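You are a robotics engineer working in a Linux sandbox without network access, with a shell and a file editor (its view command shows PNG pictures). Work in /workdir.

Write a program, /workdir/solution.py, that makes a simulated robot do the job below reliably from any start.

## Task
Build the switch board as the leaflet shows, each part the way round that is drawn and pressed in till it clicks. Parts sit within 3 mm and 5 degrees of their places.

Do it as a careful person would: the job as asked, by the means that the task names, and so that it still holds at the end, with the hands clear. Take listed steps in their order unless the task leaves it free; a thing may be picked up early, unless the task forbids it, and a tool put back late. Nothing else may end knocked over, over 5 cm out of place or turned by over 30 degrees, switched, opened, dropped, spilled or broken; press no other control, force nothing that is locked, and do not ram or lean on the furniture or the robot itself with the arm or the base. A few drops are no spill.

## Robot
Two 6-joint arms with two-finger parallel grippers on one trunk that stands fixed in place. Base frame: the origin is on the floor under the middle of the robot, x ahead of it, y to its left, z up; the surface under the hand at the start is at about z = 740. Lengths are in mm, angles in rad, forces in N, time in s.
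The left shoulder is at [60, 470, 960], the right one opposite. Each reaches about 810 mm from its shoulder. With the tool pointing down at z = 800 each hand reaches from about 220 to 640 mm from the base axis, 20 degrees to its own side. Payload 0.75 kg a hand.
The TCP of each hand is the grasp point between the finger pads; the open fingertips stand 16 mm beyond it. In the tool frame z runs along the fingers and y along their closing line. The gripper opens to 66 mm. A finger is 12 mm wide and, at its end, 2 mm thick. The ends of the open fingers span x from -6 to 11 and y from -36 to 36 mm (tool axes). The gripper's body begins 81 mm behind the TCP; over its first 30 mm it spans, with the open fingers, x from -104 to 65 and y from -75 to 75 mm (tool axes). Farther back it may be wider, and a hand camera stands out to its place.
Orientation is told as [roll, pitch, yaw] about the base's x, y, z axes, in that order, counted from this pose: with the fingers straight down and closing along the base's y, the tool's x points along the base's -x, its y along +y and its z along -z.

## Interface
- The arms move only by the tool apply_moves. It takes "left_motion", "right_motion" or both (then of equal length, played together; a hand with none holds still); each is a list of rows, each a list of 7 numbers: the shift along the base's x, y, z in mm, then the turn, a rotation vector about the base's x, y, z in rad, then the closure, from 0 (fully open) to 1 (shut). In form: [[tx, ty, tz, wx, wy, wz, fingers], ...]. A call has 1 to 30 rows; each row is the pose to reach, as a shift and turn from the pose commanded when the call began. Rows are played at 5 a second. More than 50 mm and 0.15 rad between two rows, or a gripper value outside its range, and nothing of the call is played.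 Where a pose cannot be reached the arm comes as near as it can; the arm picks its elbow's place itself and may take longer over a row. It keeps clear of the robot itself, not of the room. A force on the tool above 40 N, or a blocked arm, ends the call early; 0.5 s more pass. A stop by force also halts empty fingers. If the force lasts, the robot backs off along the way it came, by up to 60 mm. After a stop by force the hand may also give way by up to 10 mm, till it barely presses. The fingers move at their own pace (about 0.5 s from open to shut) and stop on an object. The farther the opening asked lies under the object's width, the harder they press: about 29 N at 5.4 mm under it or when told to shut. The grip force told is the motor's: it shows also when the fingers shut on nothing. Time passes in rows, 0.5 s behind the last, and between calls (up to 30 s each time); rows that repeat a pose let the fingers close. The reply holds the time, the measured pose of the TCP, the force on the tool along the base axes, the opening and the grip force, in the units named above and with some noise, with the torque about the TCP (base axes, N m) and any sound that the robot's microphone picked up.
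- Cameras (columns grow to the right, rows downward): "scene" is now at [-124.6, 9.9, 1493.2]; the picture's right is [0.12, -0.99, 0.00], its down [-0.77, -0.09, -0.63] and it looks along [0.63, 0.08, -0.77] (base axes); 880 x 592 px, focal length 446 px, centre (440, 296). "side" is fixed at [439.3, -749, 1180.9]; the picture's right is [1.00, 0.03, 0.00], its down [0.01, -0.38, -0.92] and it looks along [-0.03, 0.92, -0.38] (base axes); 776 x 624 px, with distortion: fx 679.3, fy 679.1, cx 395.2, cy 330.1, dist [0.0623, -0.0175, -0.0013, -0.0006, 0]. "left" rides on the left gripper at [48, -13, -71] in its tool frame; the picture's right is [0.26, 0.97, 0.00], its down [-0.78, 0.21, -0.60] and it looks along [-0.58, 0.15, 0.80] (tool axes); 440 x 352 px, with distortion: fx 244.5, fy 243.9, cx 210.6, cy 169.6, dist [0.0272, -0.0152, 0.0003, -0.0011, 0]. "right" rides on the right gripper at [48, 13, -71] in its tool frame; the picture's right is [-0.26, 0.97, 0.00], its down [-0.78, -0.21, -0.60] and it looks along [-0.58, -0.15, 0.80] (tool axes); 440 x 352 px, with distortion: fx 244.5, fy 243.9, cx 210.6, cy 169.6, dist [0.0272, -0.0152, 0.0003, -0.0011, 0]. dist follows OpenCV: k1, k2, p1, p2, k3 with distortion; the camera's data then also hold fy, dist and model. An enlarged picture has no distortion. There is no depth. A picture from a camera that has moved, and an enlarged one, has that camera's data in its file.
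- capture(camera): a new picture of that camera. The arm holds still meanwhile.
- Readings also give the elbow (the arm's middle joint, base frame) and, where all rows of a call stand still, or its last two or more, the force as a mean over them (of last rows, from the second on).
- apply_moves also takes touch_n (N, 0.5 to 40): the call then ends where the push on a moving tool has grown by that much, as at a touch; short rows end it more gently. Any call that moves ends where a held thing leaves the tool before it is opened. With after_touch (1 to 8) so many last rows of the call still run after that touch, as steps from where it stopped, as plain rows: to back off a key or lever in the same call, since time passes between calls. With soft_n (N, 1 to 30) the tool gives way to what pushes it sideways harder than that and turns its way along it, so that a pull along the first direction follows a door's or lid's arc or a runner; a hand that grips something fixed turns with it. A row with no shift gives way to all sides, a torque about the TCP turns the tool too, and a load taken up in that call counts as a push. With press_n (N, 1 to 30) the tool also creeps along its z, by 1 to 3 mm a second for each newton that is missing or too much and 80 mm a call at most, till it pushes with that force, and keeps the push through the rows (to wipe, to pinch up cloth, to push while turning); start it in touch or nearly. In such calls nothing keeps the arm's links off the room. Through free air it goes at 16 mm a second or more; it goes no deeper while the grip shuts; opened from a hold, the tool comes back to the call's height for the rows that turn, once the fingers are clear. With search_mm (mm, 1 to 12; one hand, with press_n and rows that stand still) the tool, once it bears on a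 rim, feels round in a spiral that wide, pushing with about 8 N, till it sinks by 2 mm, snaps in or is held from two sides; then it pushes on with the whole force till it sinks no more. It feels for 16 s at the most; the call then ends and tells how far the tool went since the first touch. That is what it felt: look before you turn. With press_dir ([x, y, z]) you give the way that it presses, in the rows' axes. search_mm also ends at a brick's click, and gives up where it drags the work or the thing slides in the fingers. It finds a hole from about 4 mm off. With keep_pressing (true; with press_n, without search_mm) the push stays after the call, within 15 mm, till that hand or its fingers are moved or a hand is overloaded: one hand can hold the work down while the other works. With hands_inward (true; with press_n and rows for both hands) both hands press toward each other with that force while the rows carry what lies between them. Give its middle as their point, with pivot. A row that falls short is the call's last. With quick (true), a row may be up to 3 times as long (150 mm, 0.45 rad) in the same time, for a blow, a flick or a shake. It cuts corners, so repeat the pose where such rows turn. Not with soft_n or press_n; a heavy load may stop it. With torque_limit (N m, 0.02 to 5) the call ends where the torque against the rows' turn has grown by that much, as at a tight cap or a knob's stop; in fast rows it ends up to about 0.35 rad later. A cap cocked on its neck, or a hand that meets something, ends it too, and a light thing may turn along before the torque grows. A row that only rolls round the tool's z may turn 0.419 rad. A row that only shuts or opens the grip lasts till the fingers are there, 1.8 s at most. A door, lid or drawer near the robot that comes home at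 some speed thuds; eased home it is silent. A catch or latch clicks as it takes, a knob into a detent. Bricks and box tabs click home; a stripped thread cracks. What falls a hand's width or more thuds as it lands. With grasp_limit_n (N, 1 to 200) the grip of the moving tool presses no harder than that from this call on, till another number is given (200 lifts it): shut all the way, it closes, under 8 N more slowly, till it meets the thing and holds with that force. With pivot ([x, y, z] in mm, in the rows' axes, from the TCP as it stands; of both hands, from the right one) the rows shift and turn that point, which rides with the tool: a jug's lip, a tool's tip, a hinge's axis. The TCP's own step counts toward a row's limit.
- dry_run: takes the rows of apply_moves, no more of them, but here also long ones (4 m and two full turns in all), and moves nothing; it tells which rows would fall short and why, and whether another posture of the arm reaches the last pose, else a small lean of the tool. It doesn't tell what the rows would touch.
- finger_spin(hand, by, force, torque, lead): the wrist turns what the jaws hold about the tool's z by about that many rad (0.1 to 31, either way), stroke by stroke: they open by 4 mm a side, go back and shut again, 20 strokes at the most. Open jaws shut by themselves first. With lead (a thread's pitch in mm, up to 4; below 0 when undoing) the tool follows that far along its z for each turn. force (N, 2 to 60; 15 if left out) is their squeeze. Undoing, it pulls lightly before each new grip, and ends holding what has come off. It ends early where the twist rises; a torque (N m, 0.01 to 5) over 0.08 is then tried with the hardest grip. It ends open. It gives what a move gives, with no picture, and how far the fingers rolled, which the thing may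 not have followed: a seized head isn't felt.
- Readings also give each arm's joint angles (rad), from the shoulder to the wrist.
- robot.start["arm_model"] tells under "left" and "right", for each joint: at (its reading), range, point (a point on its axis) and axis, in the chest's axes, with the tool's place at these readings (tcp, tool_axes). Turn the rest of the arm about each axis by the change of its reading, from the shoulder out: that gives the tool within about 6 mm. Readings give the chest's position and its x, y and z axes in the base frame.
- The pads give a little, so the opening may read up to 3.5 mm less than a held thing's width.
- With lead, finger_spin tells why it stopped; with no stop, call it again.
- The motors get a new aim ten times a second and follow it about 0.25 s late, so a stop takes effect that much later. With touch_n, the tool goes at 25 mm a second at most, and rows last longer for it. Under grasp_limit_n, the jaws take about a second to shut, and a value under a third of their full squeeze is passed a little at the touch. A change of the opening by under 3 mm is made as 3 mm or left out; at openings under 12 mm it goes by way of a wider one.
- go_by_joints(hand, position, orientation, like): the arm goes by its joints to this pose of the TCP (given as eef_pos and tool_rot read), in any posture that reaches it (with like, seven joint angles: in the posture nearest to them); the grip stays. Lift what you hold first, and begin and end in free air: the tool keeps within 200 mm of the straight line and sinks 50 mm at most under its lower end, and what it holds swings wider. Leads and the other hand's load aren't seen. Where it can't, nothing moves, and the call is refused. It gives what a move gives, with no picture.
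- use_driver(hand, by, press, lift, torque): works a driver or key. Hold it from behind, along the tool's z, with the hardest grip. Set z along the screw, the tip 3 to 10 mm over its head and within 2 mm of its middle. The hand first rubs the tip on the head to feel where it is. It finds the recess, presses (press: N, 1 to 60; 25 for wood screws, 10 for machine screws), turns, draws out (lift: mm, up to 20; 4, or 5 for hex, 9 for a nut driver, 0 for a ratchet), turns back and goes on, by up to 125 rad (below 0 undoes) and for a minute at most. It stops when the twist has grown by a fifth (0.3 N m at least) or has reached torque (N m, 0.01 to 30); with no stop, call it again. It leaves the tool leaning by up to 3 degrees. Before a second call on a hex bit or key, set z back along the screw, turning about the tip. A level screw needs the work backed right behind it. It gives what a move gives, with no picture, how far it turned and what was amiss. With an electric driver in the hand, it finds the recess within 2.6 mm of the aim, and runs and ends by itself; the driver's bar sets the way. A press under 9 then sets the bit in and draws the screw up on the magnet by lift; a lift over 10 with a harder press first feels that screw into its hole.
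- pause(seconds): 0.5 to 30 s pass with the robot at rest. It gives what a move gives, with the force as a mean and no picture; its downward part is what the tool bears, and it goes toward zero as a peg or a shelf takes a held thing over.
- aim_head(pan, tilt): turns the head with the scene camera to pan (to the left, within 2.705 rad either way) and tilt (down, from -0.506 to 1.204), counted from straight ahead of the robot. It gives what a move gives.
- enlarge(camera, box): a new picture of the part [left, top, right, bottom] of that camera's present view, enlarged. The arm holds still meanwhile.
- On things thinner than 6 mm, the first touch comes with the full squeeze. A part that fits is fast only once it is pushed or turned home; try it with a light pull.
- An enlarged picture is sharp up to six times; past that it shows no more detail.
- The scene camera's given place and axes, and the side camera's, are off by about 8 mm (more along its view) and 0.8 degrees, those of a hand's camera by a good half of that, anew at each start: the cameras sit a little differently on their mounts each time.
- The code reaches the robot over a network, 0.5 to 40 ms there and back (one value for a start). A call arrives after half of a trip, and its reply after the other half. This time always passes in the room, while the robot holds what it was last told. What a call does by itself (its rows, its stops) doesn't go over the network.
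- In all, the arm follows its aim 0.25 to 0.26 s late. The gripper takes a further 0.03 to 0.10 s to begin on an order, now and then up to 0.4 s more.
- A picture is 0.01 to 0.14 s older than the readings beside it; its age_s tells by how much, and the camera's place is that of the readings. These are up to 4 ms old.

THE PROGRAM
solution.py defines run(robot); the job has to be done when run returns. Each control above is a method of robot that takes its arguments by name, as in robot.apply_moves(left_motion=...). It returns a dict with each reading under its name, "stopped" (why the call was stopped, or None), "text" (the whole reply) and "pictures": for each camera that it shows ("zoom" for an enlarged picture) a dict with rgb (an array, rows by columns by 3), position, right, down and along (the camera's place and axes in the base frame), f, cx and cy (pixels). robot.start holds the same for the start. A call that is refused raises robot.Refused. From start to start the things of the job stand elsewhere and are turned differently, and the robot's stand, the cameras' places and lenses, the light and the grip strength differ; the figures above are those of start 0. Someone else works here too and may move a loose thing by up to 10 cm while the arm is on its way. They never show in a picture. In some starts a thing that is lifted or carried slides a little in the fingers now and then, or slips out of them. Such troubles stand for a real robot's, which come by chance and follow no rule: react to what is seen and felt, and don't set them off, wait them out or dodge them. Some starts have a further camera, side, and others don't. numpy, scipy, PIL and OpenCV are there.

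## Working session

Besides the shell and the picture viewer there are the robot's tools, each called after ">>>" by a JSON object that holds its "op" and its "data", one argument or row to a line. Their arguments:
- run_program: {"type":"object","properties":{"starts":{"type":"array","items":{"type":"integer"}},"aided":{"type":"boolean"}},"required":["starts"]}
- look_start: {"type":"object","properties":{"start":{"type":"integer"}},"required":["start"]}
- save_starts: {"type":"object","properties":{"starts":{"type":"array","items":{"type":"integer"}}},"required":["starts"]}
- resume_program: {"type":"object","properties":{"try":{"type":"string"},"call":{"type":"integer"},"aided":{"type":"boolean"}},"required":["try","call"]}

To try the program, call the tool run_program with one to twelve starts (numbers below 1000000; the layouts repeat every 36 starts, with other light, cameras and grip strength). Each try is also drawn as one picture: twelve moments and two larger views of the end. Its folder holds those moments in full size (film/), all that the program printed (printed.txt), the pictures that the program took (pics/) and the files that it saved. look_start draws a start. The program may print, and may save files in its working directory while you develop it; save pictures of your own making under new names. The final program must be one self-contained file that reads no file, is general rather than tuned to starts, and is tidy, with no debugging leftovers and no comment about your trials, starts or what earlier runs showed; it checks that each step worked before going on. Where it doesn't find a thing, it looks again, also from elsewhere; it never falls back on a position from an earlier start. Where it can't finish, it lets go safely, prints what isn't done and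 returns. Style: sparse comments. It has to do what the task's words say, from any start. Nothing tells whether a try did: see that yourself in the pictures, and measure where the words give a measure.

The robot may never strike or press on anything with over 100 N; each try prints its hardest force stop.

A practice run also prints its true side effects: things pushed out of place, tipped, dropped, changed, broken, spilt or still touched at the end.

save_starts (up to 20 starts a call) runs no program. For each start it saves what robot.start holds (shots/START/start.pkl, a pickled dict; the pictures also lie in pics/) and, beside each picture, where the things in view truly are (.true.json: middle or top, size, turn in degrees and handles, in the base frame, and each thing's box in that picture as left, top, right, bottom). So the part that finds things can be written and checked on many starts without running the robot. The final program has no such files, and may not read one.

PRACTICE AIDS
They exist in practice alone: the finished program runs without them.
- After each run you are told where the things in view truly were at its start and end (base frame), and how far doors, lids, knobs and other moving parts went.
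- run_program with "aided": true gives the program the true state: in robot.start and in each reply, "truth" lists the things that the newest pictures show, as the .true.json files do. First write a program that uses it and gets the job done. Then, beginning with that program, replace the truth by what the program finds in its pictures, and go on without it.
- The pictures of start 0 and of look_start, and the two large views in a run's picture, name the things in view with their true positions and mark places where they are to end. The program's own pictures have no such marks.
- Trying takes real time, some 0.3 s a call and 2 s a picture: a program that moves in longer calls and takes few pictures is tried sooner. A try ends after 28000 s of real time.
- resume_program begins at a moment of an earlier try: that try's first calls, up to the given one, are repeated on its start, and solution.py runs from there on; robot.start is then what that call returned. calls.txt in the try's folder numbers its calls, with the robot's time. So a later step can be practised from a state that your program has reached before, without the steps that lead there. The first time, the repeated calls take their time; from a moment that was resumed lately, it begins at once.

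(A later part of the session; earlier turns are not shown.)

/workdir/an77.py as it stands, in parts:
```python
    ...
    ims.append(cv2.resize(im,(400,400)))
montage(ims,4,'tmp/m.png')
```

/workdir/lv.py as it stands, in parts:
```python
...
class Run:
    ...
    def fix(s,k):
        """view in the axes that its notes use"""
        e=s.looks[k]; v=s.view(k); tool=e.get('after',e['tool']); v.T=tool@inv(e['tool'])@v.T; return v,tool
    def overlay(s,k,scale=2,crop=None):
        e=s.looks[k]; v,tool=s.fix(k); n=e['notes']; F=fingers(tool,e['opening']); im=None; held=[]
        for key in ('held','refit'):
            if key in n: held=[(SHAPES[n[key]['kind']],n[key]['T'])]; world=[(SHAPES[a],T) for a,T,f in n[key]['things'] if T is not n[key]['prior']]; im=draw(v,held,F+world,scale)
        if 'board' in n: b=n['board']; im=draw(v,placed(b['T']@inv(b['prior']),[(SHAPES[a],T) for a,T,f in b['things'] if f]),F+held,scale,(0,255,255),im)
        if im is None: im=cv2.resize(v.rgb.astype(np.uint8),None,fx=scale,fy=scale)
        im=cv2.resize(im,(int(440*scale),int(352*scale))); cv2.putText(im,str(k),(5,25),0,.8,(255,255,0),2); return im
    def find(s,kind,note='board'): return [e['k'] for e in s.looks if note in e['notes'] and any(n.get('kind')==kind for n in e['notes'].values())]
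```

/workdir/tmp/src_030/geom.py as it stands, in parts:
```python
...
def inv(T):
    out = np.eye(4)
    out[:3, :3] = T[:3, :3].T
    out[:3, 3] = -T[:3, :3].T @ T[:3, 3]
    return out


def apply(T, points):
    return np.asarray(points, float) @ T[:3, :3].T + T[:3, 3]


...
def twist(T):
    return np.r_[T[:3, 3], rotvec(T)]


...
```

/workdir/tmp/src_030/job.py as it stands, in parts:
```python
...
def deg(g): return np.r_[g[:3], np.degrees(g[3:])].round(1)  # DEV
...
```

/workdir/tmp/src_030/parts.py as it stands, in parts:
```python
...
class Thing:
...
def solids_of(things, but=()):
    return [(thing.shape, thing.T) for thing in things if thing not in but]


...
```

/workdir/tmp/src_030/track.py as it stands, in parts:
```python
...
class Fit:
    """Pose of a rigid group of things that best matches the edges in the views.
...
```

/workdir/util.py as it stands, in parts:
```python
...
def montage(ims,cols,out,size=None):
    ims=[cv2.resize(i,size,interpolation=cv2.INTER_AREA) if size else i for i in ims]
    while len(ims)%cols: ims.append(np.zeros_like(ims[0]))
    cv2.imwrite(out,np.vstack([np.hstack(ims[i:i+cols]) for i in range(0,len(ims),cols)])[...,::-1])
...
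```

```bash
cd /workdir; cut -c1-200 runs/030_start76/printed.txt | grep -v '^ *$' | awk '/STEP knob/{p=1} p' | grep -v '^locate\|  sink\|  push' | head -90; grep -c "" runs/030_start76/calls.txt; grep -h "heard" runs/0[12][0-9]_start*/printed.txt runs/030*/printed.txt | sort | uniq -c
```

```text
STEP knob [-45.   0.]
  found []
survey: missing [] box [546. -17.]
CARRY knob right cost 0.14 w 30 tilt 30 tip 0 [1. 0. 6.] spare 247,60 FINAL t 2278.8
 fit knob 0.68 [ 0.   0.3  0.2  0.1 -0.3  4.8]
 way round [0.83, 0.35]
 at grip [ 1.6  0.9  0.5  0.  -0.6 -0.2]
 opening 28.3 of 29.5
  held 0.7 [ 1.1 -0.1 -0.9 -0.2  0.1  0.1] open 28.3
  board 0.62 943 [ 0.2  0.4 -0.  -0.  -0.2  0. ]
  held 0.58 [ 0.9 -0.1 -0.8 -0.2  0.   0.1] open 28.3
  there (0, 0) [-0.1 -0.2  1.6  0.3 -0.3  0.4] low 1.5 True
  let go 10.0
 press right tilt 30 spare 57
 fit knob 0.61 [-0.3  0.2 -0.4 -0.   0.5  0. ]
    heard: snap
 press right tilt 55 spare 53
 fit fuse carrier 0.43 [ 0.1  1.  -2.1  0.  -0.1 -0.1]
 press right tilt 40 spare 63
 fit fuse carrier 0.79 [ 0.3  0.5 -1.4  0.2  0.1 -0.1]
[] [0.6 0.9 1.1 0.3 0.5 2.8] press
STOP stopped in row 2 (right hand): the force on the tool passed its limit at 40 N (the readings are from after the stop); the commanded pose is now the measured one
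 press right tilt 40 spare 58
 fit fuse carrier 0.68 [-0.6 -0.5 -1.8 -0.3  0.  -0. ]
SETBACK the fuse carrier does not click
  found []
survey: missing [] box [546. -17.]
 press right tilt 62 spare 51
 fit fuse carrier 0.37 [ 1.5  0.3 -1.5 -0.1  0.1 -0. ]
[] [ 0.4  1.   1.1  1.4  0.7 -1.8] press
STOP stopped in row 3 (right hand): the force on the tool passed its limit at 40 N (the readings are from after the stop); the commanded pose is now the measured one
 press right tilt 30 spare 29
 fit fuse carrier 0.62 [ 0.3 -0.1 -1.9  0.1  0.   0.1]
 press right tilt 40 spare 31
 fit fuse carrier 0.89 [-0.2 -0.  -1.1 -0.1 -0.  -0. ]
SETBACK the fuse carrier does not click
  found []
survey: missing [] box [546. -17.]
 press right tilt 40 spare 27
 fit fuse carrier 0.64 [ 1.3  0.3 -1.3 -0.2  0.4 -0.1]
 press right tilt 30 spare 33
 fit fuse carrier 0.88 [-0.6 -0.3 -1.  -0.1 -0.1 -0. ]
 press right tilt 40 spare 31
 fit fuse carrier 0.66 [-1.7  0.9 -0.1  3.1  3.4 -0.3]
SETBACK the fuse carrier does not click
  found []
survey: missing [] box [546. -17.]
 press right tilt 40 spare 30
 fit fuse carrier 0.85 [ 1.7  0.3 -1.  -0.4 -0.1 -0.1]
 press right tilt 55 spare 50
 fit fuse carrier 0.72 [ 0.  -0.1 -1.3  0.   0.1 -0. ]
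 press right tilt 62 spare 85
 fit fuse carrier 0.54 [ 0.2  0.1 -1.9 -0.2 -0.2  0.1]
SETBACK the fuse carrier does not click
  found []
survey: missing [] box [546. -17.]
 press right tilt 62 spare 88
 fit fuse carrier 0.24 [-0.  -0.   0.2 -0.1 -0.1  0.1]
 press right tilt 55 spare 54
 fit fuse carrier 0.84 [-0.   0.  -1.3 -0.2  0.1 -0.1]
 press right tilt 30 spare 30
 fit fuse carrier 0.64 [ 0.2  0.2 -1.8  0.1  0.2 -0. ]
SETBACK the fuse carrier does not click
  found []
survey: missing [] box [546. -17.]
 press right tilt 40 spare 65
 fit fuse carrier 0.7 [ 1.6  0.1 -0.8 -0.1  0.2 -0.1]
MB 613 cpu 345 t 3012.2
not done: ['fuse carrier', 'cover'] 0
Not done, still to be fitted: fuse carrier, cover
1963
     37     heard: pop
      2     heard: pop, pop
      1     heard: pop, snap
   1167     heard: snap
      1     heard: snap, pop
      3     heard: snap, snap
      2     heard: thud
      1     heard: thud, thud, thud
      1   press 15 [-0.5  0.4 -2.4 -0.4  0.1  0.3] [10.7 -8.8 17.3] ['heard: snap']
      1   press 18 [-2.2  1.6 -0.6  0.3  0.  -0.4] [ 18.9 -12.   19.1] ['heard: snap']
      1 434.1 0.0 ['heard: thud']
```

```bash
cd /workdir; sed -n 80,310p src/arm.py
```

```text
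        miss = np.r_[gap(T, forward(self.side, self.q)) / scale, np.zeros(6)]
        self.q = self.q + np.linalg.lstsq(A, miss, rcond=None)[0]

    def tool_at(self, q):
        e = self.errors
        foot = pose(shoulder(self.side))
        return foot @ pose(e[6:9], e[9:12]) @ inv(foot) @ forward(self.side, q + e[:6]) @ pose(e[12:15], e[15:])

    def solve(self, T):
        """Joint readings for true tool poses, and the spare reach."""
        e = self.errors
        foot = pose(shoulder(self.side))
        local = foot @ inv(pose(e[6:9], e[9:12])) @ inv(foot) @ T @ inv(pose(e[12:15], e[15:]))
        q, spare = inverse(self.side, local, Q_HIGH[1] + e[1])
        return q - e[:6], spare

    def solve_near(self, T, like):
        q = self.solve(T)[0] + self.errors[:6]
        postures = [posture - self.errors[:6] for posture in (q, np.r_[q[:3], q[3] + np.pi, -q[4], q[5] + np.pi])]
        return like + min((wrap(posture - like) for posture in postures), key=lambda change: np.abs(change).sum())

    @property
    def tool(self):
        return self.tool_at(self.q)

    def sensitivity(self):
        T, base = self.tool, np.eye(6)
        base[:3, 3:] = np.cross(np.eye(3), T[:3, 3] - shoulder(self.side)).T
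        return np.c_[jacobian(self.side, self.q + self.errors[:6]), base, np.kron(np.eye(2), T[:3, :3])]

    def unlearn(self):
        self.errors, self.doubt = np.zeros(18), FIRST_DOUBT

    def learn(self, true_tool, cov):
        """Updates the joint, base and tool errors from one measured pose of the tool."""
        prior, noise = self.errors, cov + np.diag(np.repeat([0.6, 0.003], 3) ** 2)
        for _ in range(3):
            H = self.sensitivity()
            gain = self.doubt @ H.T @ np.linalg.inv(H @ self.doubt @ H.T + noise)
            self.errors = prior + gain @ (gap(true_tool, self.tool) + H @ (self.errors - prior))
        self.doubt = self.doubt - gain @ H @ self.doubt + 2e-4 * FIRST_DOUBT

    def give(self, q):
        """How far the joints sag under the arm's weight, and how far friction keeps them behind their aim."""
        torque = -HAND_WEIGHT * jacobian(self.side, q, -145 * Z)[2]
        torque[1] += ELBOW_WEIGHT * (UPPER_ARM[0] * np.cos(q[1]) + UPPER_ARM[2] * np.sin(q[1]))
        slack = JOINT_SLACK.copy()
        slack[1] += 1e-6 * abs(torque[1])
        return torque * JOINT_SAG, slack

    def anchor(self):
        self.aim, self.way = self.q - self.give(self.q)[0], np.zeros(6)

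    def follow(self, path, opening=None, force=(0, 0, 0), free=True, **options):
        """Plays a list of joint targets, each led by sag and slack and by the spring of the given force."""
        if opening is not None:
            self.closure = float(np.clip(1 - opening / 66, 0, 1))
        aims, before = [], self.q
        for q in path:
            moving = np.abs(q - before) > 0.001
            self.way, before = np.where(moving, np.sign(q - before), self.way), np.where(moving, q, before)
            sag, slack = self.give(q)
            spring = np.array(force, float) @ jacobian(self.side, q, TIP)[:3] / JOINT_STIFFNESS
            aims.append(np.clip(q - sag + self.way * slack + spring, Q_LOW, Q_HIGH))
        rows = []
        for a, b in zip([self.aim] + aims, aims):
            for count in itertools.count(int(np.abs(b - a).max() / 0.25) + 1):
                line = np.linspace(a, b, count + 1)
                poses = [forward(self.side, q) for q in line]
                steps = np.array([gap(B, A) for A, B in zip(poses, poses[1:])])
                if norm(steps[:, :3]).max() < 45 and norm(steps[:, 3:]).max() < 0.145:
                    break
            rows += list(line[1:])
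        last = norm(steps[-1, :3]) + 200 * norm(steps[-1, 3:])
        rows += rows[-1:] * (4 if last > 12 else 2 if last > 2 else 1)
        start = self.q
        for k in range(0, len(rows), 30):
            origin = forward(self.side, self.aim)
            self.aim = rows[k:k + 30][-1]
            self.play([gap(forward(self.side, q), origin) for q in rows[k:k + 30]], **options)
        LOG.append(dict(side=self.side, goal=path[-1], aim=self.aim, way=self.way, q=self.q, start=start, free=free, tool=self.tool, force=self.force, push=force, tag=TAG[0]))  # DEV
        if free:
            self.correct_aim(start)

    def correct_aim(self, start):
        """Corrects the reckoned aim of the motors by where the joints came to rest in free air."""
        sag, slack = self.give(self.q)
        lead = self.aim + sag - self.q
        moved = (self.q - start) * self.way > 0.002
        self.aim = self.aim + 0.6 * (np.where(moved, np.sign(self.way) * slack, np.clip(lead, -slack, slack)) - lead)

    def play(self, rows, **options):
        motion = [[*map(float, row), self.closure] for row in rows]
        reply = self.robot.call('apply_moves', **{self.side + '_motion': motion}, **options)
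        self.read(reply)
        if reply['stopped'] or ('out of reach' in reply['text'] and np.abs(self.q - self.aim).max() > 0.15):
            self.anchor()
            print([l for l in reply['text'].splitlines() if 'reach' in l], self.q, TAG[0])  # DEV
            raise Setback(reply['stopped'] or 'a pose was out of reach')

    def line(self, start, goal, step=30.0):
        """Joint targets on the straight way from the given joint angles to a tool pose."""
        A = self.tool_at(start)
        miss = gap(goal, A)
        count = int(max(norm(miss[:3]) / step, norm(miss[3:]) / 0.12)) + 1
        path = [start]
        for k in range(count):
            path.append(self.solve_near(between(A, goal, (k + 1) / count), path[-1]))
        return path[1:]

    def move(self, goal, step=30.0, **options):
        self.follow(self.line(self.q, goal, step), **options)

    def lift(self, height, step=8.0):
        self.move(raised(self.tool, height), step)

    def lean(self, goal, pivot, ease):
        """Leans a tool pose about a point by as little as brings it within reach, if it can with some mm of ease.

        Gives the pose and the angle, which is infinite where no lean will do."""
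        leaning = pose(pivot) @ LEANING @ pose(-pivot) @ goal
        spare = self.solve(leaning)[1]
        costs = np.hypot(norm(LEANS * (100, 150, 0)), np.maximum(ease - spare, 0))
        best = np.where(spare > 2.5, costs, np.inf).argmin()
        return leaning[best], norm(LEANS[best]) if spare[best] > 2.5 else np.inf

    def within_reach(self, goal, pivot, ease=0):
        tool, angle = self.lean(goal, pivot, ease)
        if np.isinf(angle):
            raise Setback('the place is out of reach with this grip')
        return tool

    def shift(self, point, wanted, free):
        """Moves a point of the tool by a few mm. Turns are too coarse for that, and so is turning the shoulder back."""
        start, (sag, slack) = self.q, self.give(self.q)
        per_mm = np.linalg.pinv(jacobian(self.side, self.aim))[:, :3]
        lead = self.aim + sag - start + SHIFTS @ per_mm.T
        travel = lead - np.clip(lead, -slack, slack)
        miss = wanted - travel @ jacobian(self.side, start + self.errors[:6], point)[:3].T
        best = np.argmin(miss ** 2 @ (1, 1, 0.5) + SHIFTS ** 2 @ (0.02, 0.02, 0) - 1000 * np.minimum(lead[:, 1], 0))
        self.aim, self.way = self.aim + per_mm @ SHIFTS[best], np.clip(lead[best] / slack, -1, 1)
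        before = apply(self.tool, point)  # DEV
        self.play([np.r_[SHIFTS[best], 0, 0, 0]] * 2)
        LOG.append(dict(side=self.side, shift=SHIFTS[best], wanted=wanted, expected=wanted - miss[best], got=apply(self.tool, point) - before, lead=lead[best].copy(), aim=self.aim, q=self.q, start=start, free=free, tool=self.tool, force=self.force, tag=TAG[0]))  # DEV
        if free:
            self.correct_aim(start)

    def sink(self, point, goal, rim):
        """Lowers a point of the tool to a place step by step, and tells whether it got there.

        From the height of the rim on, it expects a touch and gives way to the sides."""
        stalls, at = 0, apply(self.tool, point)
        while stalls < 2 and at[2] > goal[2] + 0.6:
            wanted = (goal - at) * (at[2] > rim - 1)
            wanted[2] = -min(np.clip((at[2] - rim) / 2.5, 1.8, 4), at[2] - goal[2] + 0.3)
            self.shift(point, wanted, at[2] + wanted[2] > rim + 2)
            before, at = at, apply(self.tool, point)
            stalls = stalls + 1 if before[2] - at[2] < 0.4 else 0
            if TAG[0] == 'insert': print('   sink', (at - (*goal[:2], rim)).round(1))  # DEV
        return at[2] < goal[2] + 1.2

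    def push(self, over, force):
        """Bears down with a force on the vertical through a pose, leading against the drift toward the shoulder."""
        outward = unit((over[:3, 3] - shoulder(self.side)) * (1, 1, 0))
        target = pose(0.17 * max(force - 4, 0) * outward) @ raised(over, gap(self.tool, over, TIP)[2] - 0.7)
        self.follow([self.solve_near(target, self.q)], force=-force * Z, free=False)

    def grip(self, opening, **options):
        self.closure = float(np.clip(1 - opening / 66, 0, 1))
        self.play(np.zeros((2, 6)), **options)

    def look(self, things=(), margin=5):
        """A picture of the hand camera's whole view, or enlarged on some things."""
        size = self.camera.size
        half = middle = size / 2
        if things:
            self.camera.T = self.tool @ self.mount
            points = np.vstack([apply(T, lattice(shape.low - margin, shape.high + margin)) for shape, T in things])
            pixels = np.clip(self.camera.project(points), 0, size)
            half = max((np.ptp(pixels, axis=0) / size).max(), 0.2) * size / 2
            middle = np.clip((pixels.min(0) + pixels.max(0)) / 2, half, size - half)
        view = View(self.robot.enlarge(self.side, np.r_[middle - half, middle + half]))
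        view.rgb *= np.clip(200 / np.percentile(view.rgb[::4, ::4], 98), 1, 1.7)
        self.sharpen(view.told @ inv(self.told_mount))
        view.T = self.tool @ self.mount
        mask(view, fingers(self.tool, self.opening), 2)
        LOG.append(dict(side=self.side, pic=1, T=view.T, tool=self.tool, q=self.q, opening=self.opening, tag=TAG[0], time=CLOCK[0]))  # DEV
        return view

    def calibrate_camera(self):
        """Finds the true mount of the hand camera from the outline of the open fingers."""
        view = self.look()
        view.hidden[:] = 0
        whole, ends = ([finger(side, length, self.opening) for side in (-1, 1)] for length in (70, 36))
        tool, shape = flat(0, 0, 1000) @ DOWN, Shape(*whole).tracing(*ends)
        view.T = tool @ self.told_mount
        fit = max((search(view, [(shape, np.eye(4))], pose(depth * view.T[:3, 2]) @ tool, np.repeat([8, 0.006], 3), 55)
                   for depth in (-16, -8, 0, 8, 16)), key=lambda f: f.score)
        print('camera', self.side, round(fit.score, 2))  # DEV
        if fit.score > self.mount_score:
            self.mount, self.mount_score = inv(fit.T) @ view.T, fit.score

    def locate(self, things, movable, hidden):
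        """Takes a picture, and learns from the known things in it where the hand truly is.

        A large correction is taken only from a good fit, and not from the movable things."""
        view = self.look()
        mask(view, fingers(self.tool, self.opening) + hidden)
        H, pivot = self.sensitivity(), pose(self.tool[:3, 3])
        for doubt, marks, others, least, points in ((self.doubt, things + movable, [], 0.3, 40),
                                                    (self.doubt + 0.1 * FIRST_DOUBT, things, movable, 0.47, 120)):
            spread = H @ doubt @ H.T + np.diag(np.repeat([1.5, 0.007], 3) ** 2)
            sigma = 1.5 * np.sqrt(np.diag(spread))
            reach = np.clip(2.5 * norm(sigma[:3]), 10, 80)
            fit = search(view, placed(inv(pivot), marks), pivot, sigma, reach, others, 2 + int(reach / 10))
            seen = pivot @ inv(fit.T) @ self.tool
            miss = gap(seen, self.tool)
            print('locate', self.side, round(fit.score, 2), fit.count, round(reach), miss[:3].round(1), np.degrees(miss[3:]).round(1))  # DEV
            likely = miss @ np.linalg.solve(spread + 4 * fit.cov, miss) < 30 or fit.score * (fit.count > 600) > 0.6
            if fit.score > least and fit.score * fit.count > points and likely:
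                self.doubt = doubt
                self.learn(seen, 4 * fit.cov)
                break
        view.T = self.tool @ self.mount
        mask(view, fingers(self.tool, self.opening), 2)
        LOG[-1]['after'] = self.tool  # DEV
        return view


LOG, TAG, CLOCK = [], [None], [0]  # DEV
def dump(): import pickle; pickle.dump(LOG, open('log.pkl', 'wb'))  # DEV
```

```bash
cd /workdir; export OMP_NUM_THREADS=1 OPENBLAS_NUM_THREADS=1; cat > an78.py <<'E'
from lv import *
R=Run('030_start76')
ks=[k for k in R.find('fuse carrier','refit') if R.looks[k]['tag']=='press']
print(ks)
for k in ks[:4]:
    v,tool=R.fix(k); n=R.looks[k]['notes']['refit']
    th=[Thing(a,T) for a,T,f in n['things']]
    out=[]
    for t in th:
        if t.kind in('box','cover','knob') or 'link' in t.kind: continue
        f=Fit([v],[(t.shape,np.eye(4))],t.T,(0.1,0.1,2,0.012,0.012,0.002),solids_of(th,[t]))
        if f.count>25: out.append(f"{t.kind}@{apply(inv(th[0].T),t.T[:3,3])[:2].round()} {f.score:.2f} {deg(twist(inv(t.T)@f.T))[2:5]}")
    print(k,*out,sep='\n   ')
montage([R.overlay(k) for k in ks[:2]],2,'tmp/m.png')
E
python3 an78.py
```

```text
[264, 265, 266, 275, 276, 277, 293, 294, 295, 310, 311, 312, 321, 322, 323, 332, 333, 334, 349, 350, 351, 360]
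264
   frame@[0. 0.] 0.65 [ 0.2 -0.2  0.6]
   outlet@[45.  0.] 0.93 [ 0.2  0.4 -0.6]
   switch@[ 45. -34.] 0.80 [ 0.1  0.3 -0.2]
   switch@[-45. -79.] 0.78 [0.2 1.3 0.2]
   switch@[-45.  56.] 0.66 [ 0.   0.7 -0.5]
   bell push@[-45.  34.] 0.54 [-0.   0.8 -0.6]
   neon@[ 45. -79.] 0.89 [0.1 0.4 0.1]
   fuse base@[ 45. -56.] 0.32 [4.8 2.2 1.7]
   fuse carrier@[ 45. -56.] 0.76 [-0.7  0.7 -0.6]
   switch@[45. 34.] 0.87 [-0.2  0.1 -0.6]
   regulator@[-45.  -0.] 0.83 [-0.2  1.5 -0.5]
   outlet@[45. 68.] 0.92 [ 0.2  0.4 -1.1]
265
   frame@[0. 0.] 0.58 [-0.3  0.   0.4]
   outlet@[45.  0.] 0.89 [ 0.4 -0.3 -0.3]
   switch@[ 45. -34.] 0.66 [ 0.4 -0.4 -0.2]
   neon@[ 45. -79.] 0.79 [ 0.1 -0.3 -0.3]
   fuse base@[ 45. -56.] 0.52 [ 0.7  1.3 -0.1]
   fuse carrier@[ 45. -56.] 0.76 [-1.4 -0.1  0.1]
   switch@[45. 34.] 0.76 [ 0.6 -0.  -0.1]
   outlet@[45. 68.] 0.83 [ 0.7 -0.4 -0.1]
266
   frame@[0. 0.] 0.75 [-0.4  0.1 -0.4]
   outlet@[45.  0.] 0.91 [ 0.5 -0.4  0.5]
   aerial outlet@[-45. -56.] 0.50 [ 0.7 -0.5  0.9]
   switch@[ 45. -34.] 0.81 [ 0.5 -0.2  0.3]
   switch@[-45. -34.] 0.80 [ 0.1 -0.4  0.6]
   switch@[-45. -79.] 0.80 [-1.6  0.  -0.2]
   neon@[ 45. -79.] 0.91 [ 0.3 -0.3  0.6]
   fuse base@[ 45. -56.] 0.61 [0.4 1.2 0.8]
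   fuse carrier@[ 45. -56.] 0.74 [-1.1  0.   0.8]
   regulator@[-45.  -0.] 0.79 [-0.3 -0.2  0.2]
   outlet@[45. 68.] 0.90 [ 0.4 -0.3  0.5]
275
   frame@[0. 0.] 0.47 [-0.3  0.  -0.1]
   outlet@[45.  0.] 0.88 [-0.2  0.2 -0.5]
   switch@[-45.  79.] 0.67 [0.2 0.  0.2]
   switch@[ 45. -34.] 0.73 [-0.3  0.4 -0.6]
   switch@[-45.  56.] 0.57 [0.1 0.2 0.2]
   bell push@[-45.  34.] 0.56 [ 0.1  0.7 -0.2]
   neon@[ 45. -79.] 0.66 [-0.5  1.   0.1]
   fuse base@[ 45. -56.] 0.52 [-0.2  0.5 -0.4]
   fuse carrier@[ 43. -57.] 0.48 [-0.7  1.   0.8]
   switch@[45. 34.] 0.66 [ 0.   0.4 -0.4]
   regulator@[-45.  -0.] 0.85 [-0.4  0.1 -0.6]
```

View /workdir/tmp/m.png

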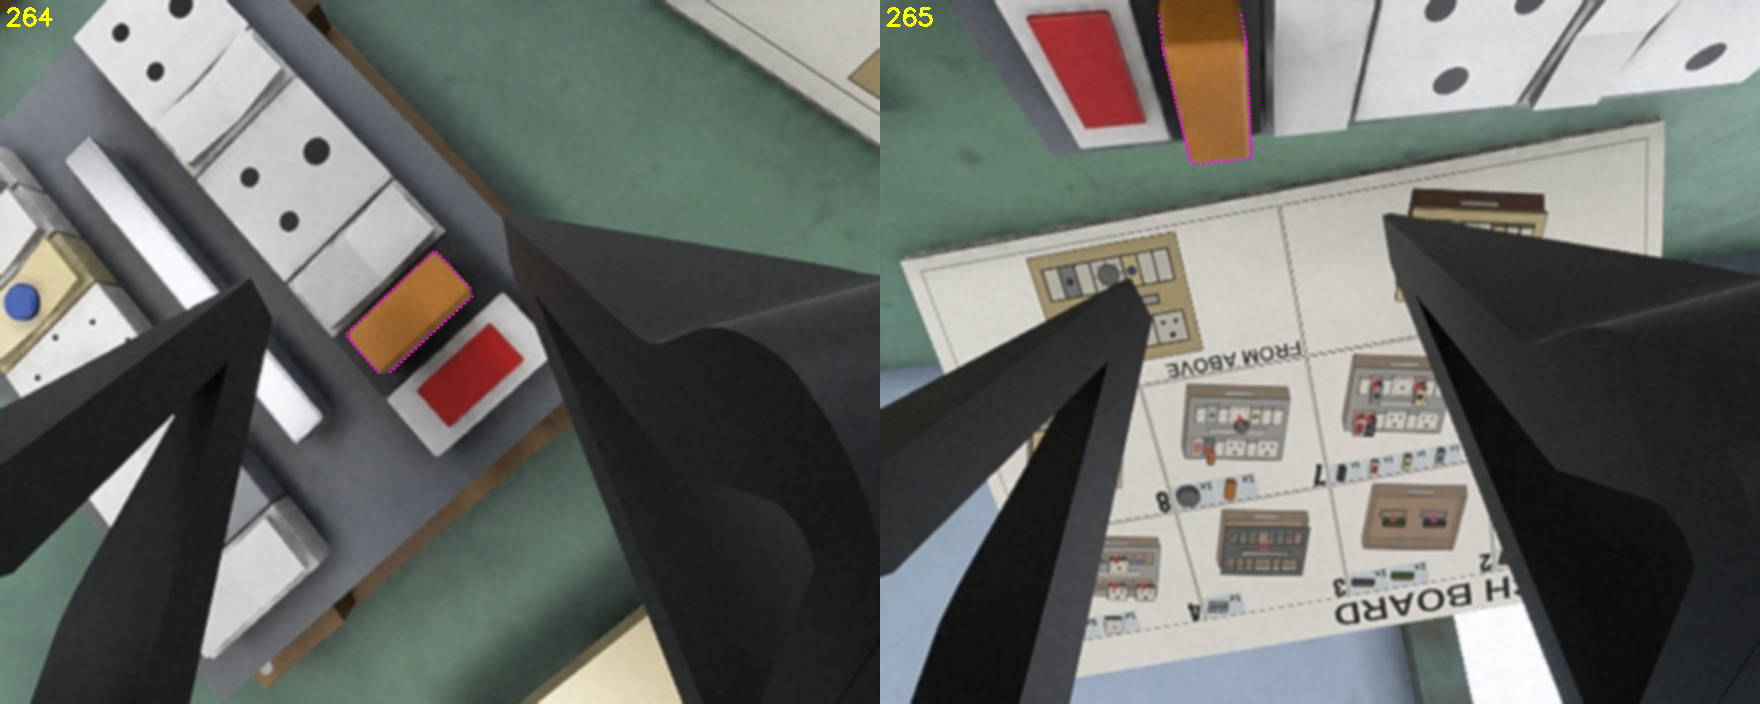

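```bash
cd /workdir; for f in runs/02[0-9]_start*/printed.txt runs/030*/printed.txt; do if grep -q 'heard:.*pop' $f; then echo "== $f"; grep -v '^locate\|  sink\|^ *$' $f | cut -c1-90 | awk '/^STEP/{s=$0} /^ press/{c="press"} /^CARRY/{c="carry"} /let go/{c="letgo"} /^MEND/{m=$0} /heard:.*pop/{print "  " s, "|", c, "|", prev, "|", $0; w=1; m=""; next} w&&/heard: snap/{print "       next snap:", s, m, prev; w=0} {prev=$0}'; fi; done
```

```text
== runs/020_start33/printed.txt
  STEP fuse base [ 45.  -56.2] | carry |   there (0, 0) [-0.1  0.2 12.9  0.2 -0.3  0.9] low 12.3 True |     heard: pop
       next snap: STEP fuse base [ 45.  -56.2] MEND switch   push 8 [-1.9 -0.7  0.9 -0.4  0.6  0.4] [-0.4 -0.3 11.8]
== runs/021_start46/printed.txt
  STEP switch [ 45.  -33.8] | carry | SETBACK stopped in row 2 (right hand): the force on the tool passed its limit at 40 N (the |     heard: pop
       next snap: STEP switch [ 45.  -33.8] MEND frame   push 24 [-1.8  2.4  0.4  1.3  1.3  0.5] [-2.9  0.5 23. ]
== runs/021_start49/printed.txt
  STEP outlet [45.  0.] | carry |   there (0, 0) [-3.2  1.1  6.1  0.1  0.2 -0.2] low 7.4 True |     heard: pop
       next snap: STEP outlet [45.  0.] MEND frame   push 21 [-0.4  0.5  1.6  0.5  0.7 -0.5] [-11.    6.5  22.2]
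== runs/021_start50/printed.txt
  STEP fuse base [ 45.  -56.2] | carry |   there (0, 0) [-0.1 -0.3 11.   0.8 -0.1 -0.8] low 13.2 True |     heard: pop
       next snap: STEP fuse base [ 45.  -56.2] MEND switch   push 12 [-1.5  0.6  1.1  0.   0.9 -0.6] [-8.9  5.6 16.7]
== runs/022_start40/printed.txt
  STEP fuse carrier [ 45.  -56.2] | carry |   there (0, 0) [-6.2 -0.3  3.5  0.2 25.6  0. ] low 1.5 True |     heard: pop
       next snap: STEP fuse carrier [ 45.  -56.2] MEND fuse base   push 15 [-1.1  0.5  0.7  0.1  0.1  0.3] [-3.3 -1.7 17.1]
  STEP cover [0. 0.] | carry |   push 4.5 [1.8 2.2 1.9] |     heard: pop
       next snap: STEP cover [0. 0.]    there (0, 0) [ 1.3  1.7 11.6 -0.1 -0.1 -0.6] low 9.7 False
== runs/023_start66/printed.txt
  STEP outlet [45.  67.5] | carry |   push 4.5 [0.4 0.6 6.6] |     heard: pop
       next snap: STEP outlet [45.  67.5] MEND frame   push 15 [-1.3  2.6  0.6  0.5  1.4 -0.3] [-12.7   9.8  17.4]
  STEP bell push [-45.   33.8] | carry |  at grip [ 0.8 -0.3  1.3 -0.  -0.2 -0.1] |     heard: pop
== runs/023_start67/printed.txt
  STEP fuse base [ 45.  -56.2] | letgo |   let go 10.0 |     heard: pop
       next snap: STEP fuse base [ 45.  -56.2] MEND switch   push 8 [0.2 1.2 1.  0.2 0.3 0.5] [-13.3   9.8  12.3]
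  STEP fuse carrier [ 45.  -56.2] | carry |   there (0, 0) [ 1.6  0.1  6.5 -2.2 -0.3  0.2] low 3.6 False |     heard: pop
       next snap: STEP fuse carrier [ 45.  -56.2] MEND fuse base   push 12 [-1.1  2.1  0.9  0.5  0.7  0.3] [ 0.2 -0.5 14. ]
== runs/023_start86/printed.txt
  STEP fuse carrier [ 45.  -56.2] | carry |   board 0.59 641 [-0.3  0.3 -0.   0.  -0.   0.1] |     heard: pop
== runs/023_start96/printed.txt
  STEP cover [0. 0.] | carry |   there (0, 0) [ 0.8 -0.7 13.7 -1.3 -1.3  2.1] low 9.0 False |     heard: pop
  STEP cover [0. 0.] | carry |   there (1.4, 0) [-1.2 -0.1 18.9 -1.7  1.5  0.9] low 9.5 False |     heard: pop
       next snap: STEP cover [0. 0.]    there (1.4, 0) [-1.2 -0.1 18.9 -1.7  1.5  0.9] low 9.5 False
  STEP cover [0. 0.] | carry |   board 0.32 197 [ 1.7 -1.8  3.1 -0.  -0.3  0.4] |     heard: pop
       next snap: STEP cover [0. 0.]    board 0.32 197 [ 1.7 -1.8  3.1 -0.  -0.3  0.4]
  STEP cover [0. 0.] | carry | SETBACK the cover does not go in |     heard: pop
== runs/024_start102/printed.txt
  STEP fuse carrier [ 45.  -56.2] | carry |   there (0, 0) [0.8 0.9 7.2 4.9 0.6 0.7] low 3.7 False |     heard: pop
       next snap: STEP fuse carrier [ 45.  -56.2]    push 8 [-1.3  1.   3.   0.5  0.2  0.2] [-1.9  1.5 12.8]
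== runs/024_start56/printed.txt
  STEP cover [0. 0.] | carry |  opening 14.1 of 15.3 |     heard: pop
       next snap: STEP cover [0. 0.]    push 24 [-1.3 -2.3 -0.1 -1.2  1.3 -0.7] [-5.5 -7.4 22.4]
  STEP cover [0. 0.] | press |   push 18 [ 0.2 -2.5 -0.5 -1.   0.4 -0.3] [ 0.3 -0.2 20.5] |     heard: pop
       next snap: STEP cover [0. 0.]    push 30 [-0.8 -4.3 -0.5 -1.6  0.8 -0.6] [ 5.9  4.8 29.8]
== runs/028_start103/printed.txt
  STEP cover [0. 0.] | press |   push 21 [-3.2  0.8  1.4  0.5  1.   0.2] [-4.5  1.2 20.1] |     heard: pop
       next snap: STEP cover [0. 0.]    push 30 [-4.5  1.9  1.2  0.7  1.7  0.4] [-5.2  2.6 27. ]
== runs/028_start122/printed.txt
  STEP outlet [45.  67.5] | carry | stopped in row 6 (left hand): the force on the tool passed its limit at 40 N (the readings |     heard: pop
  STEP outlet [45.  67.5] | carry |  at grip [-0.3  0.1 -0.4  0.1  0.2 -0.1] |     heard: pop
== runs/030_start76/printed.txt
  STEP fuse carrier [ 45.  -56.2] | press |   push 21 [-1.6 -1.1  0.7 -0.3  1.2  0.7] [-8.1 -3.9 20.3] |     heard: snap, pop
       next snap: STEP knob [-45.   0.]    push 12 [-3.3 -3.5 -0.  -0.7  0.7 -0.2] [ 0.5  3.  19.4]
```

View /workdir/runs/030_start76/film.png

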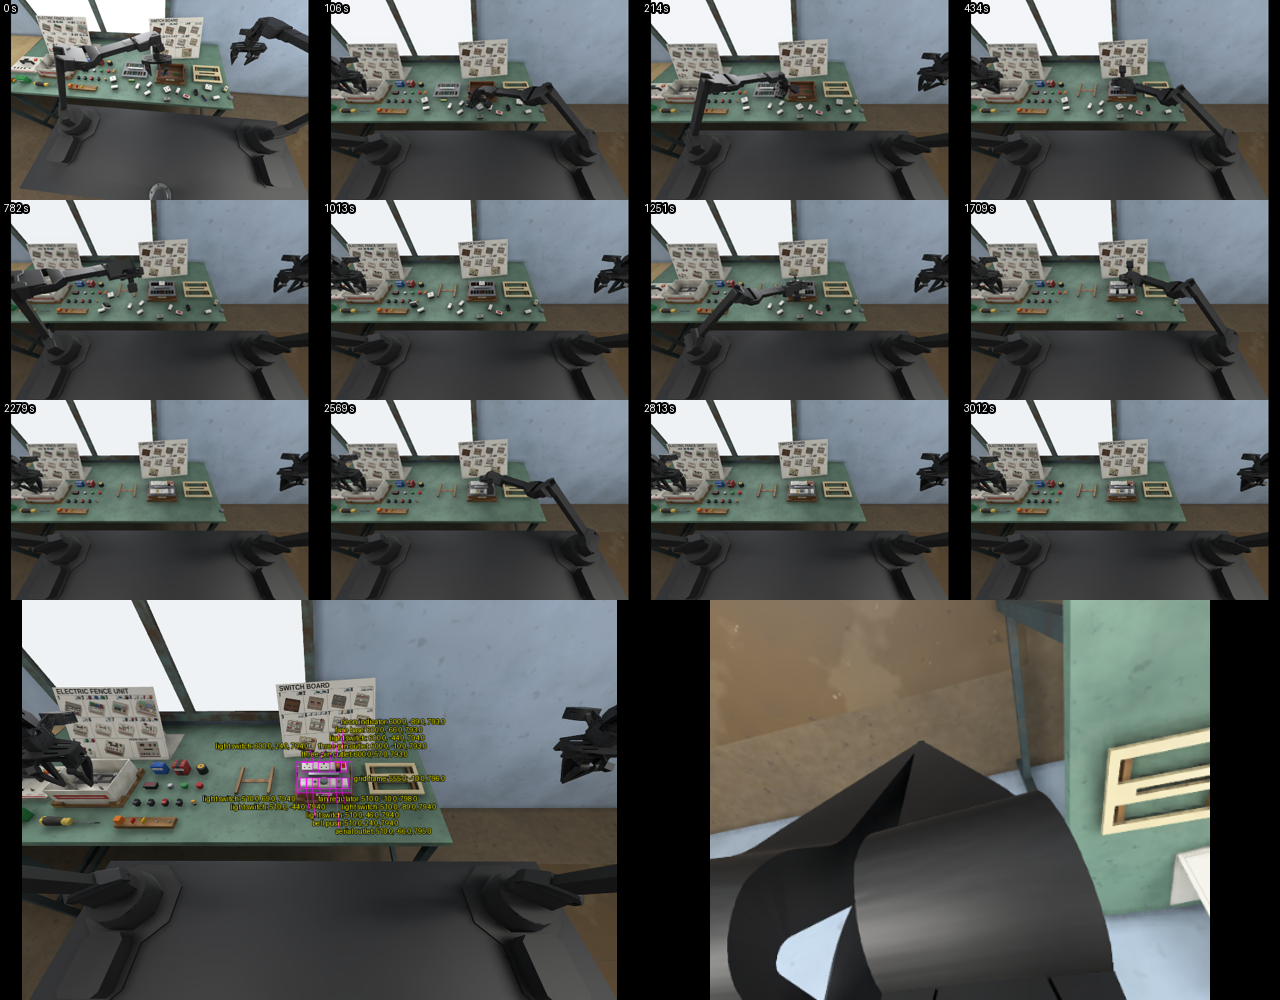

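```bash
cd /workdir; python3 -c "
import cv2,numpy as np
a=cv2.imread('runs/030_start76/film.png')[700:850,190:460]
b=cv2.imread('runs/030_start75/film.png')[700:850,100:520]
cv2.imwrite('tmp/m.png',np.vstack([cv2.resize(np.pad(a,((0,0),(0,150),(0,0))),None,fx=3.5,fy=3.5,interpolation=cv2.INTER_CUBIC),cv2.resize(b,None,fx=3.5,fy=3.5,interpolation=cv2.INTER_CUBIC)]))
"
```

```text
(no output)
```

View /workdir/tmp/m.png

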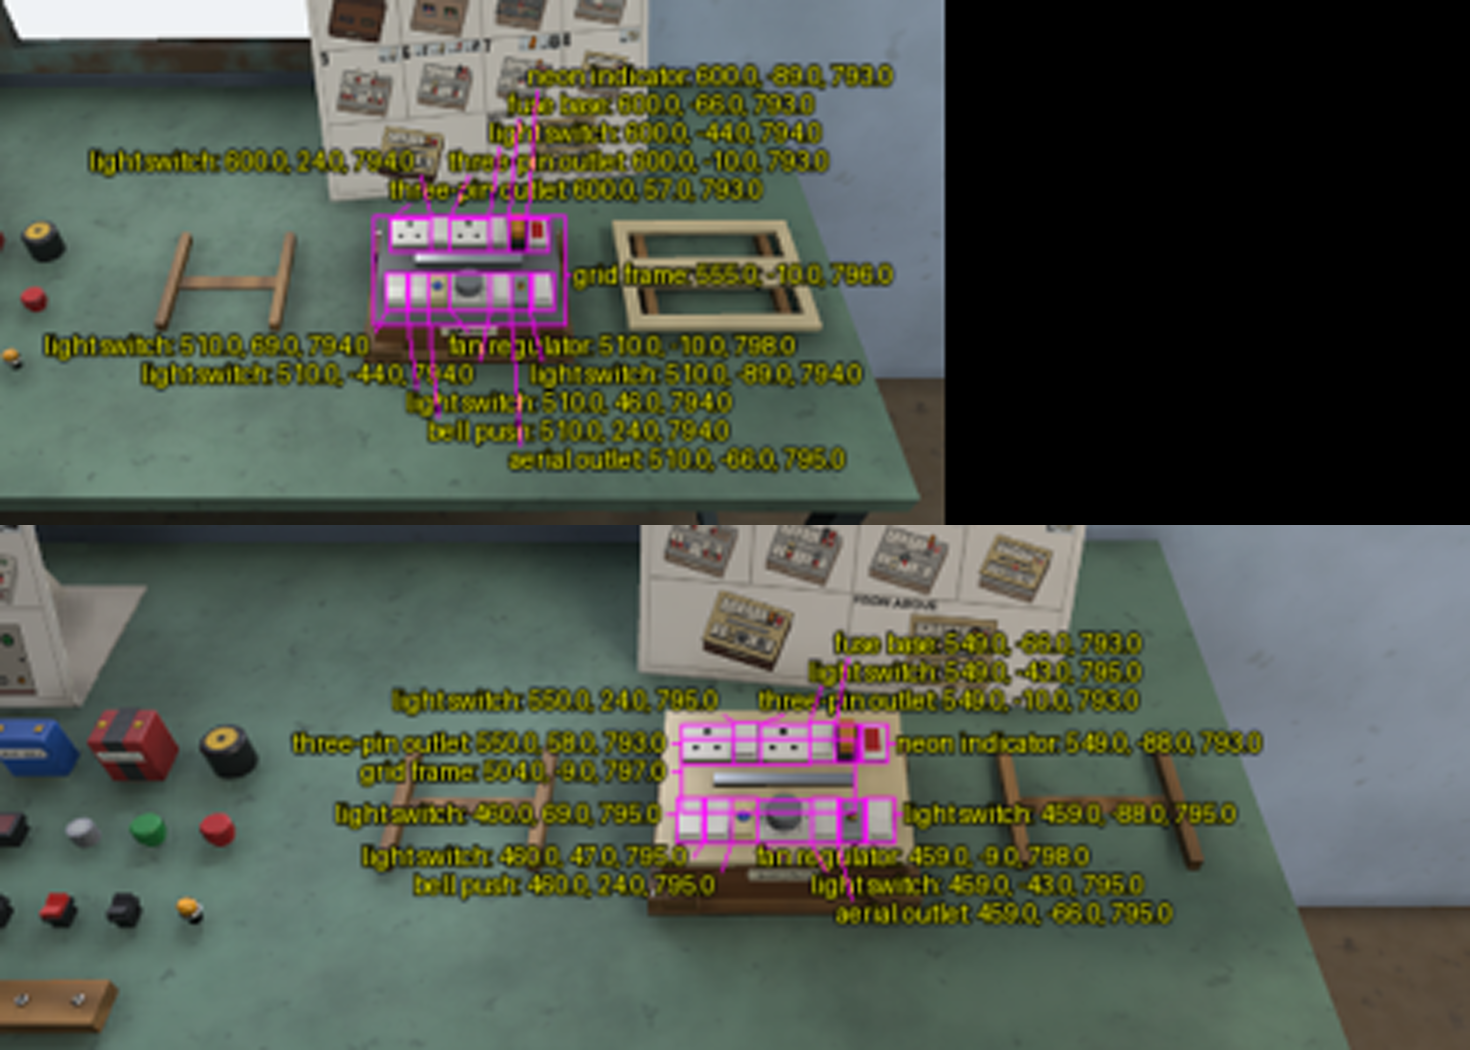

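```bash
cd /workdir; python3 -c "
import cv2,numpy as np,glob
ims=[]
for f in sorted(glob.glob('runs/030*/film.png')+glob.glob('runs/027*/film.png')):
    im=cv2.imread(f)[600:1000,0:640]
    y=(im[...,2]>170)&(im[...,1]>170)&(im[...,0]<40)
    m=(im[...,2]>200)&(im[...,1]<60)&(im[...,0]>200)
    v,u=np.nonzero(m); cv,cu=int(np.median(v)),int(np.median(u))
    c=np.pad(im,((100,100),(200,200),(0,0)))[cv+100-10:cv+100+55,cu+200-130:cu+200+130]
    c=cv2.resize(c,None,fx=2,fy=2,interpolation=cv2.INTER_CUBIC); cv2.putText(c,f[5:16],(0,125),0,.5,(255,255,255),1); ims.append(c)
ims+=[0*ims[0]]*(-len(ims)%3)
cv2.imwrite('tmp/m.png',np.vstack([np.hstack(ims[i:i+3]) for i in range(0,len(ims),3)]))
"
```

```text
(no output)
```

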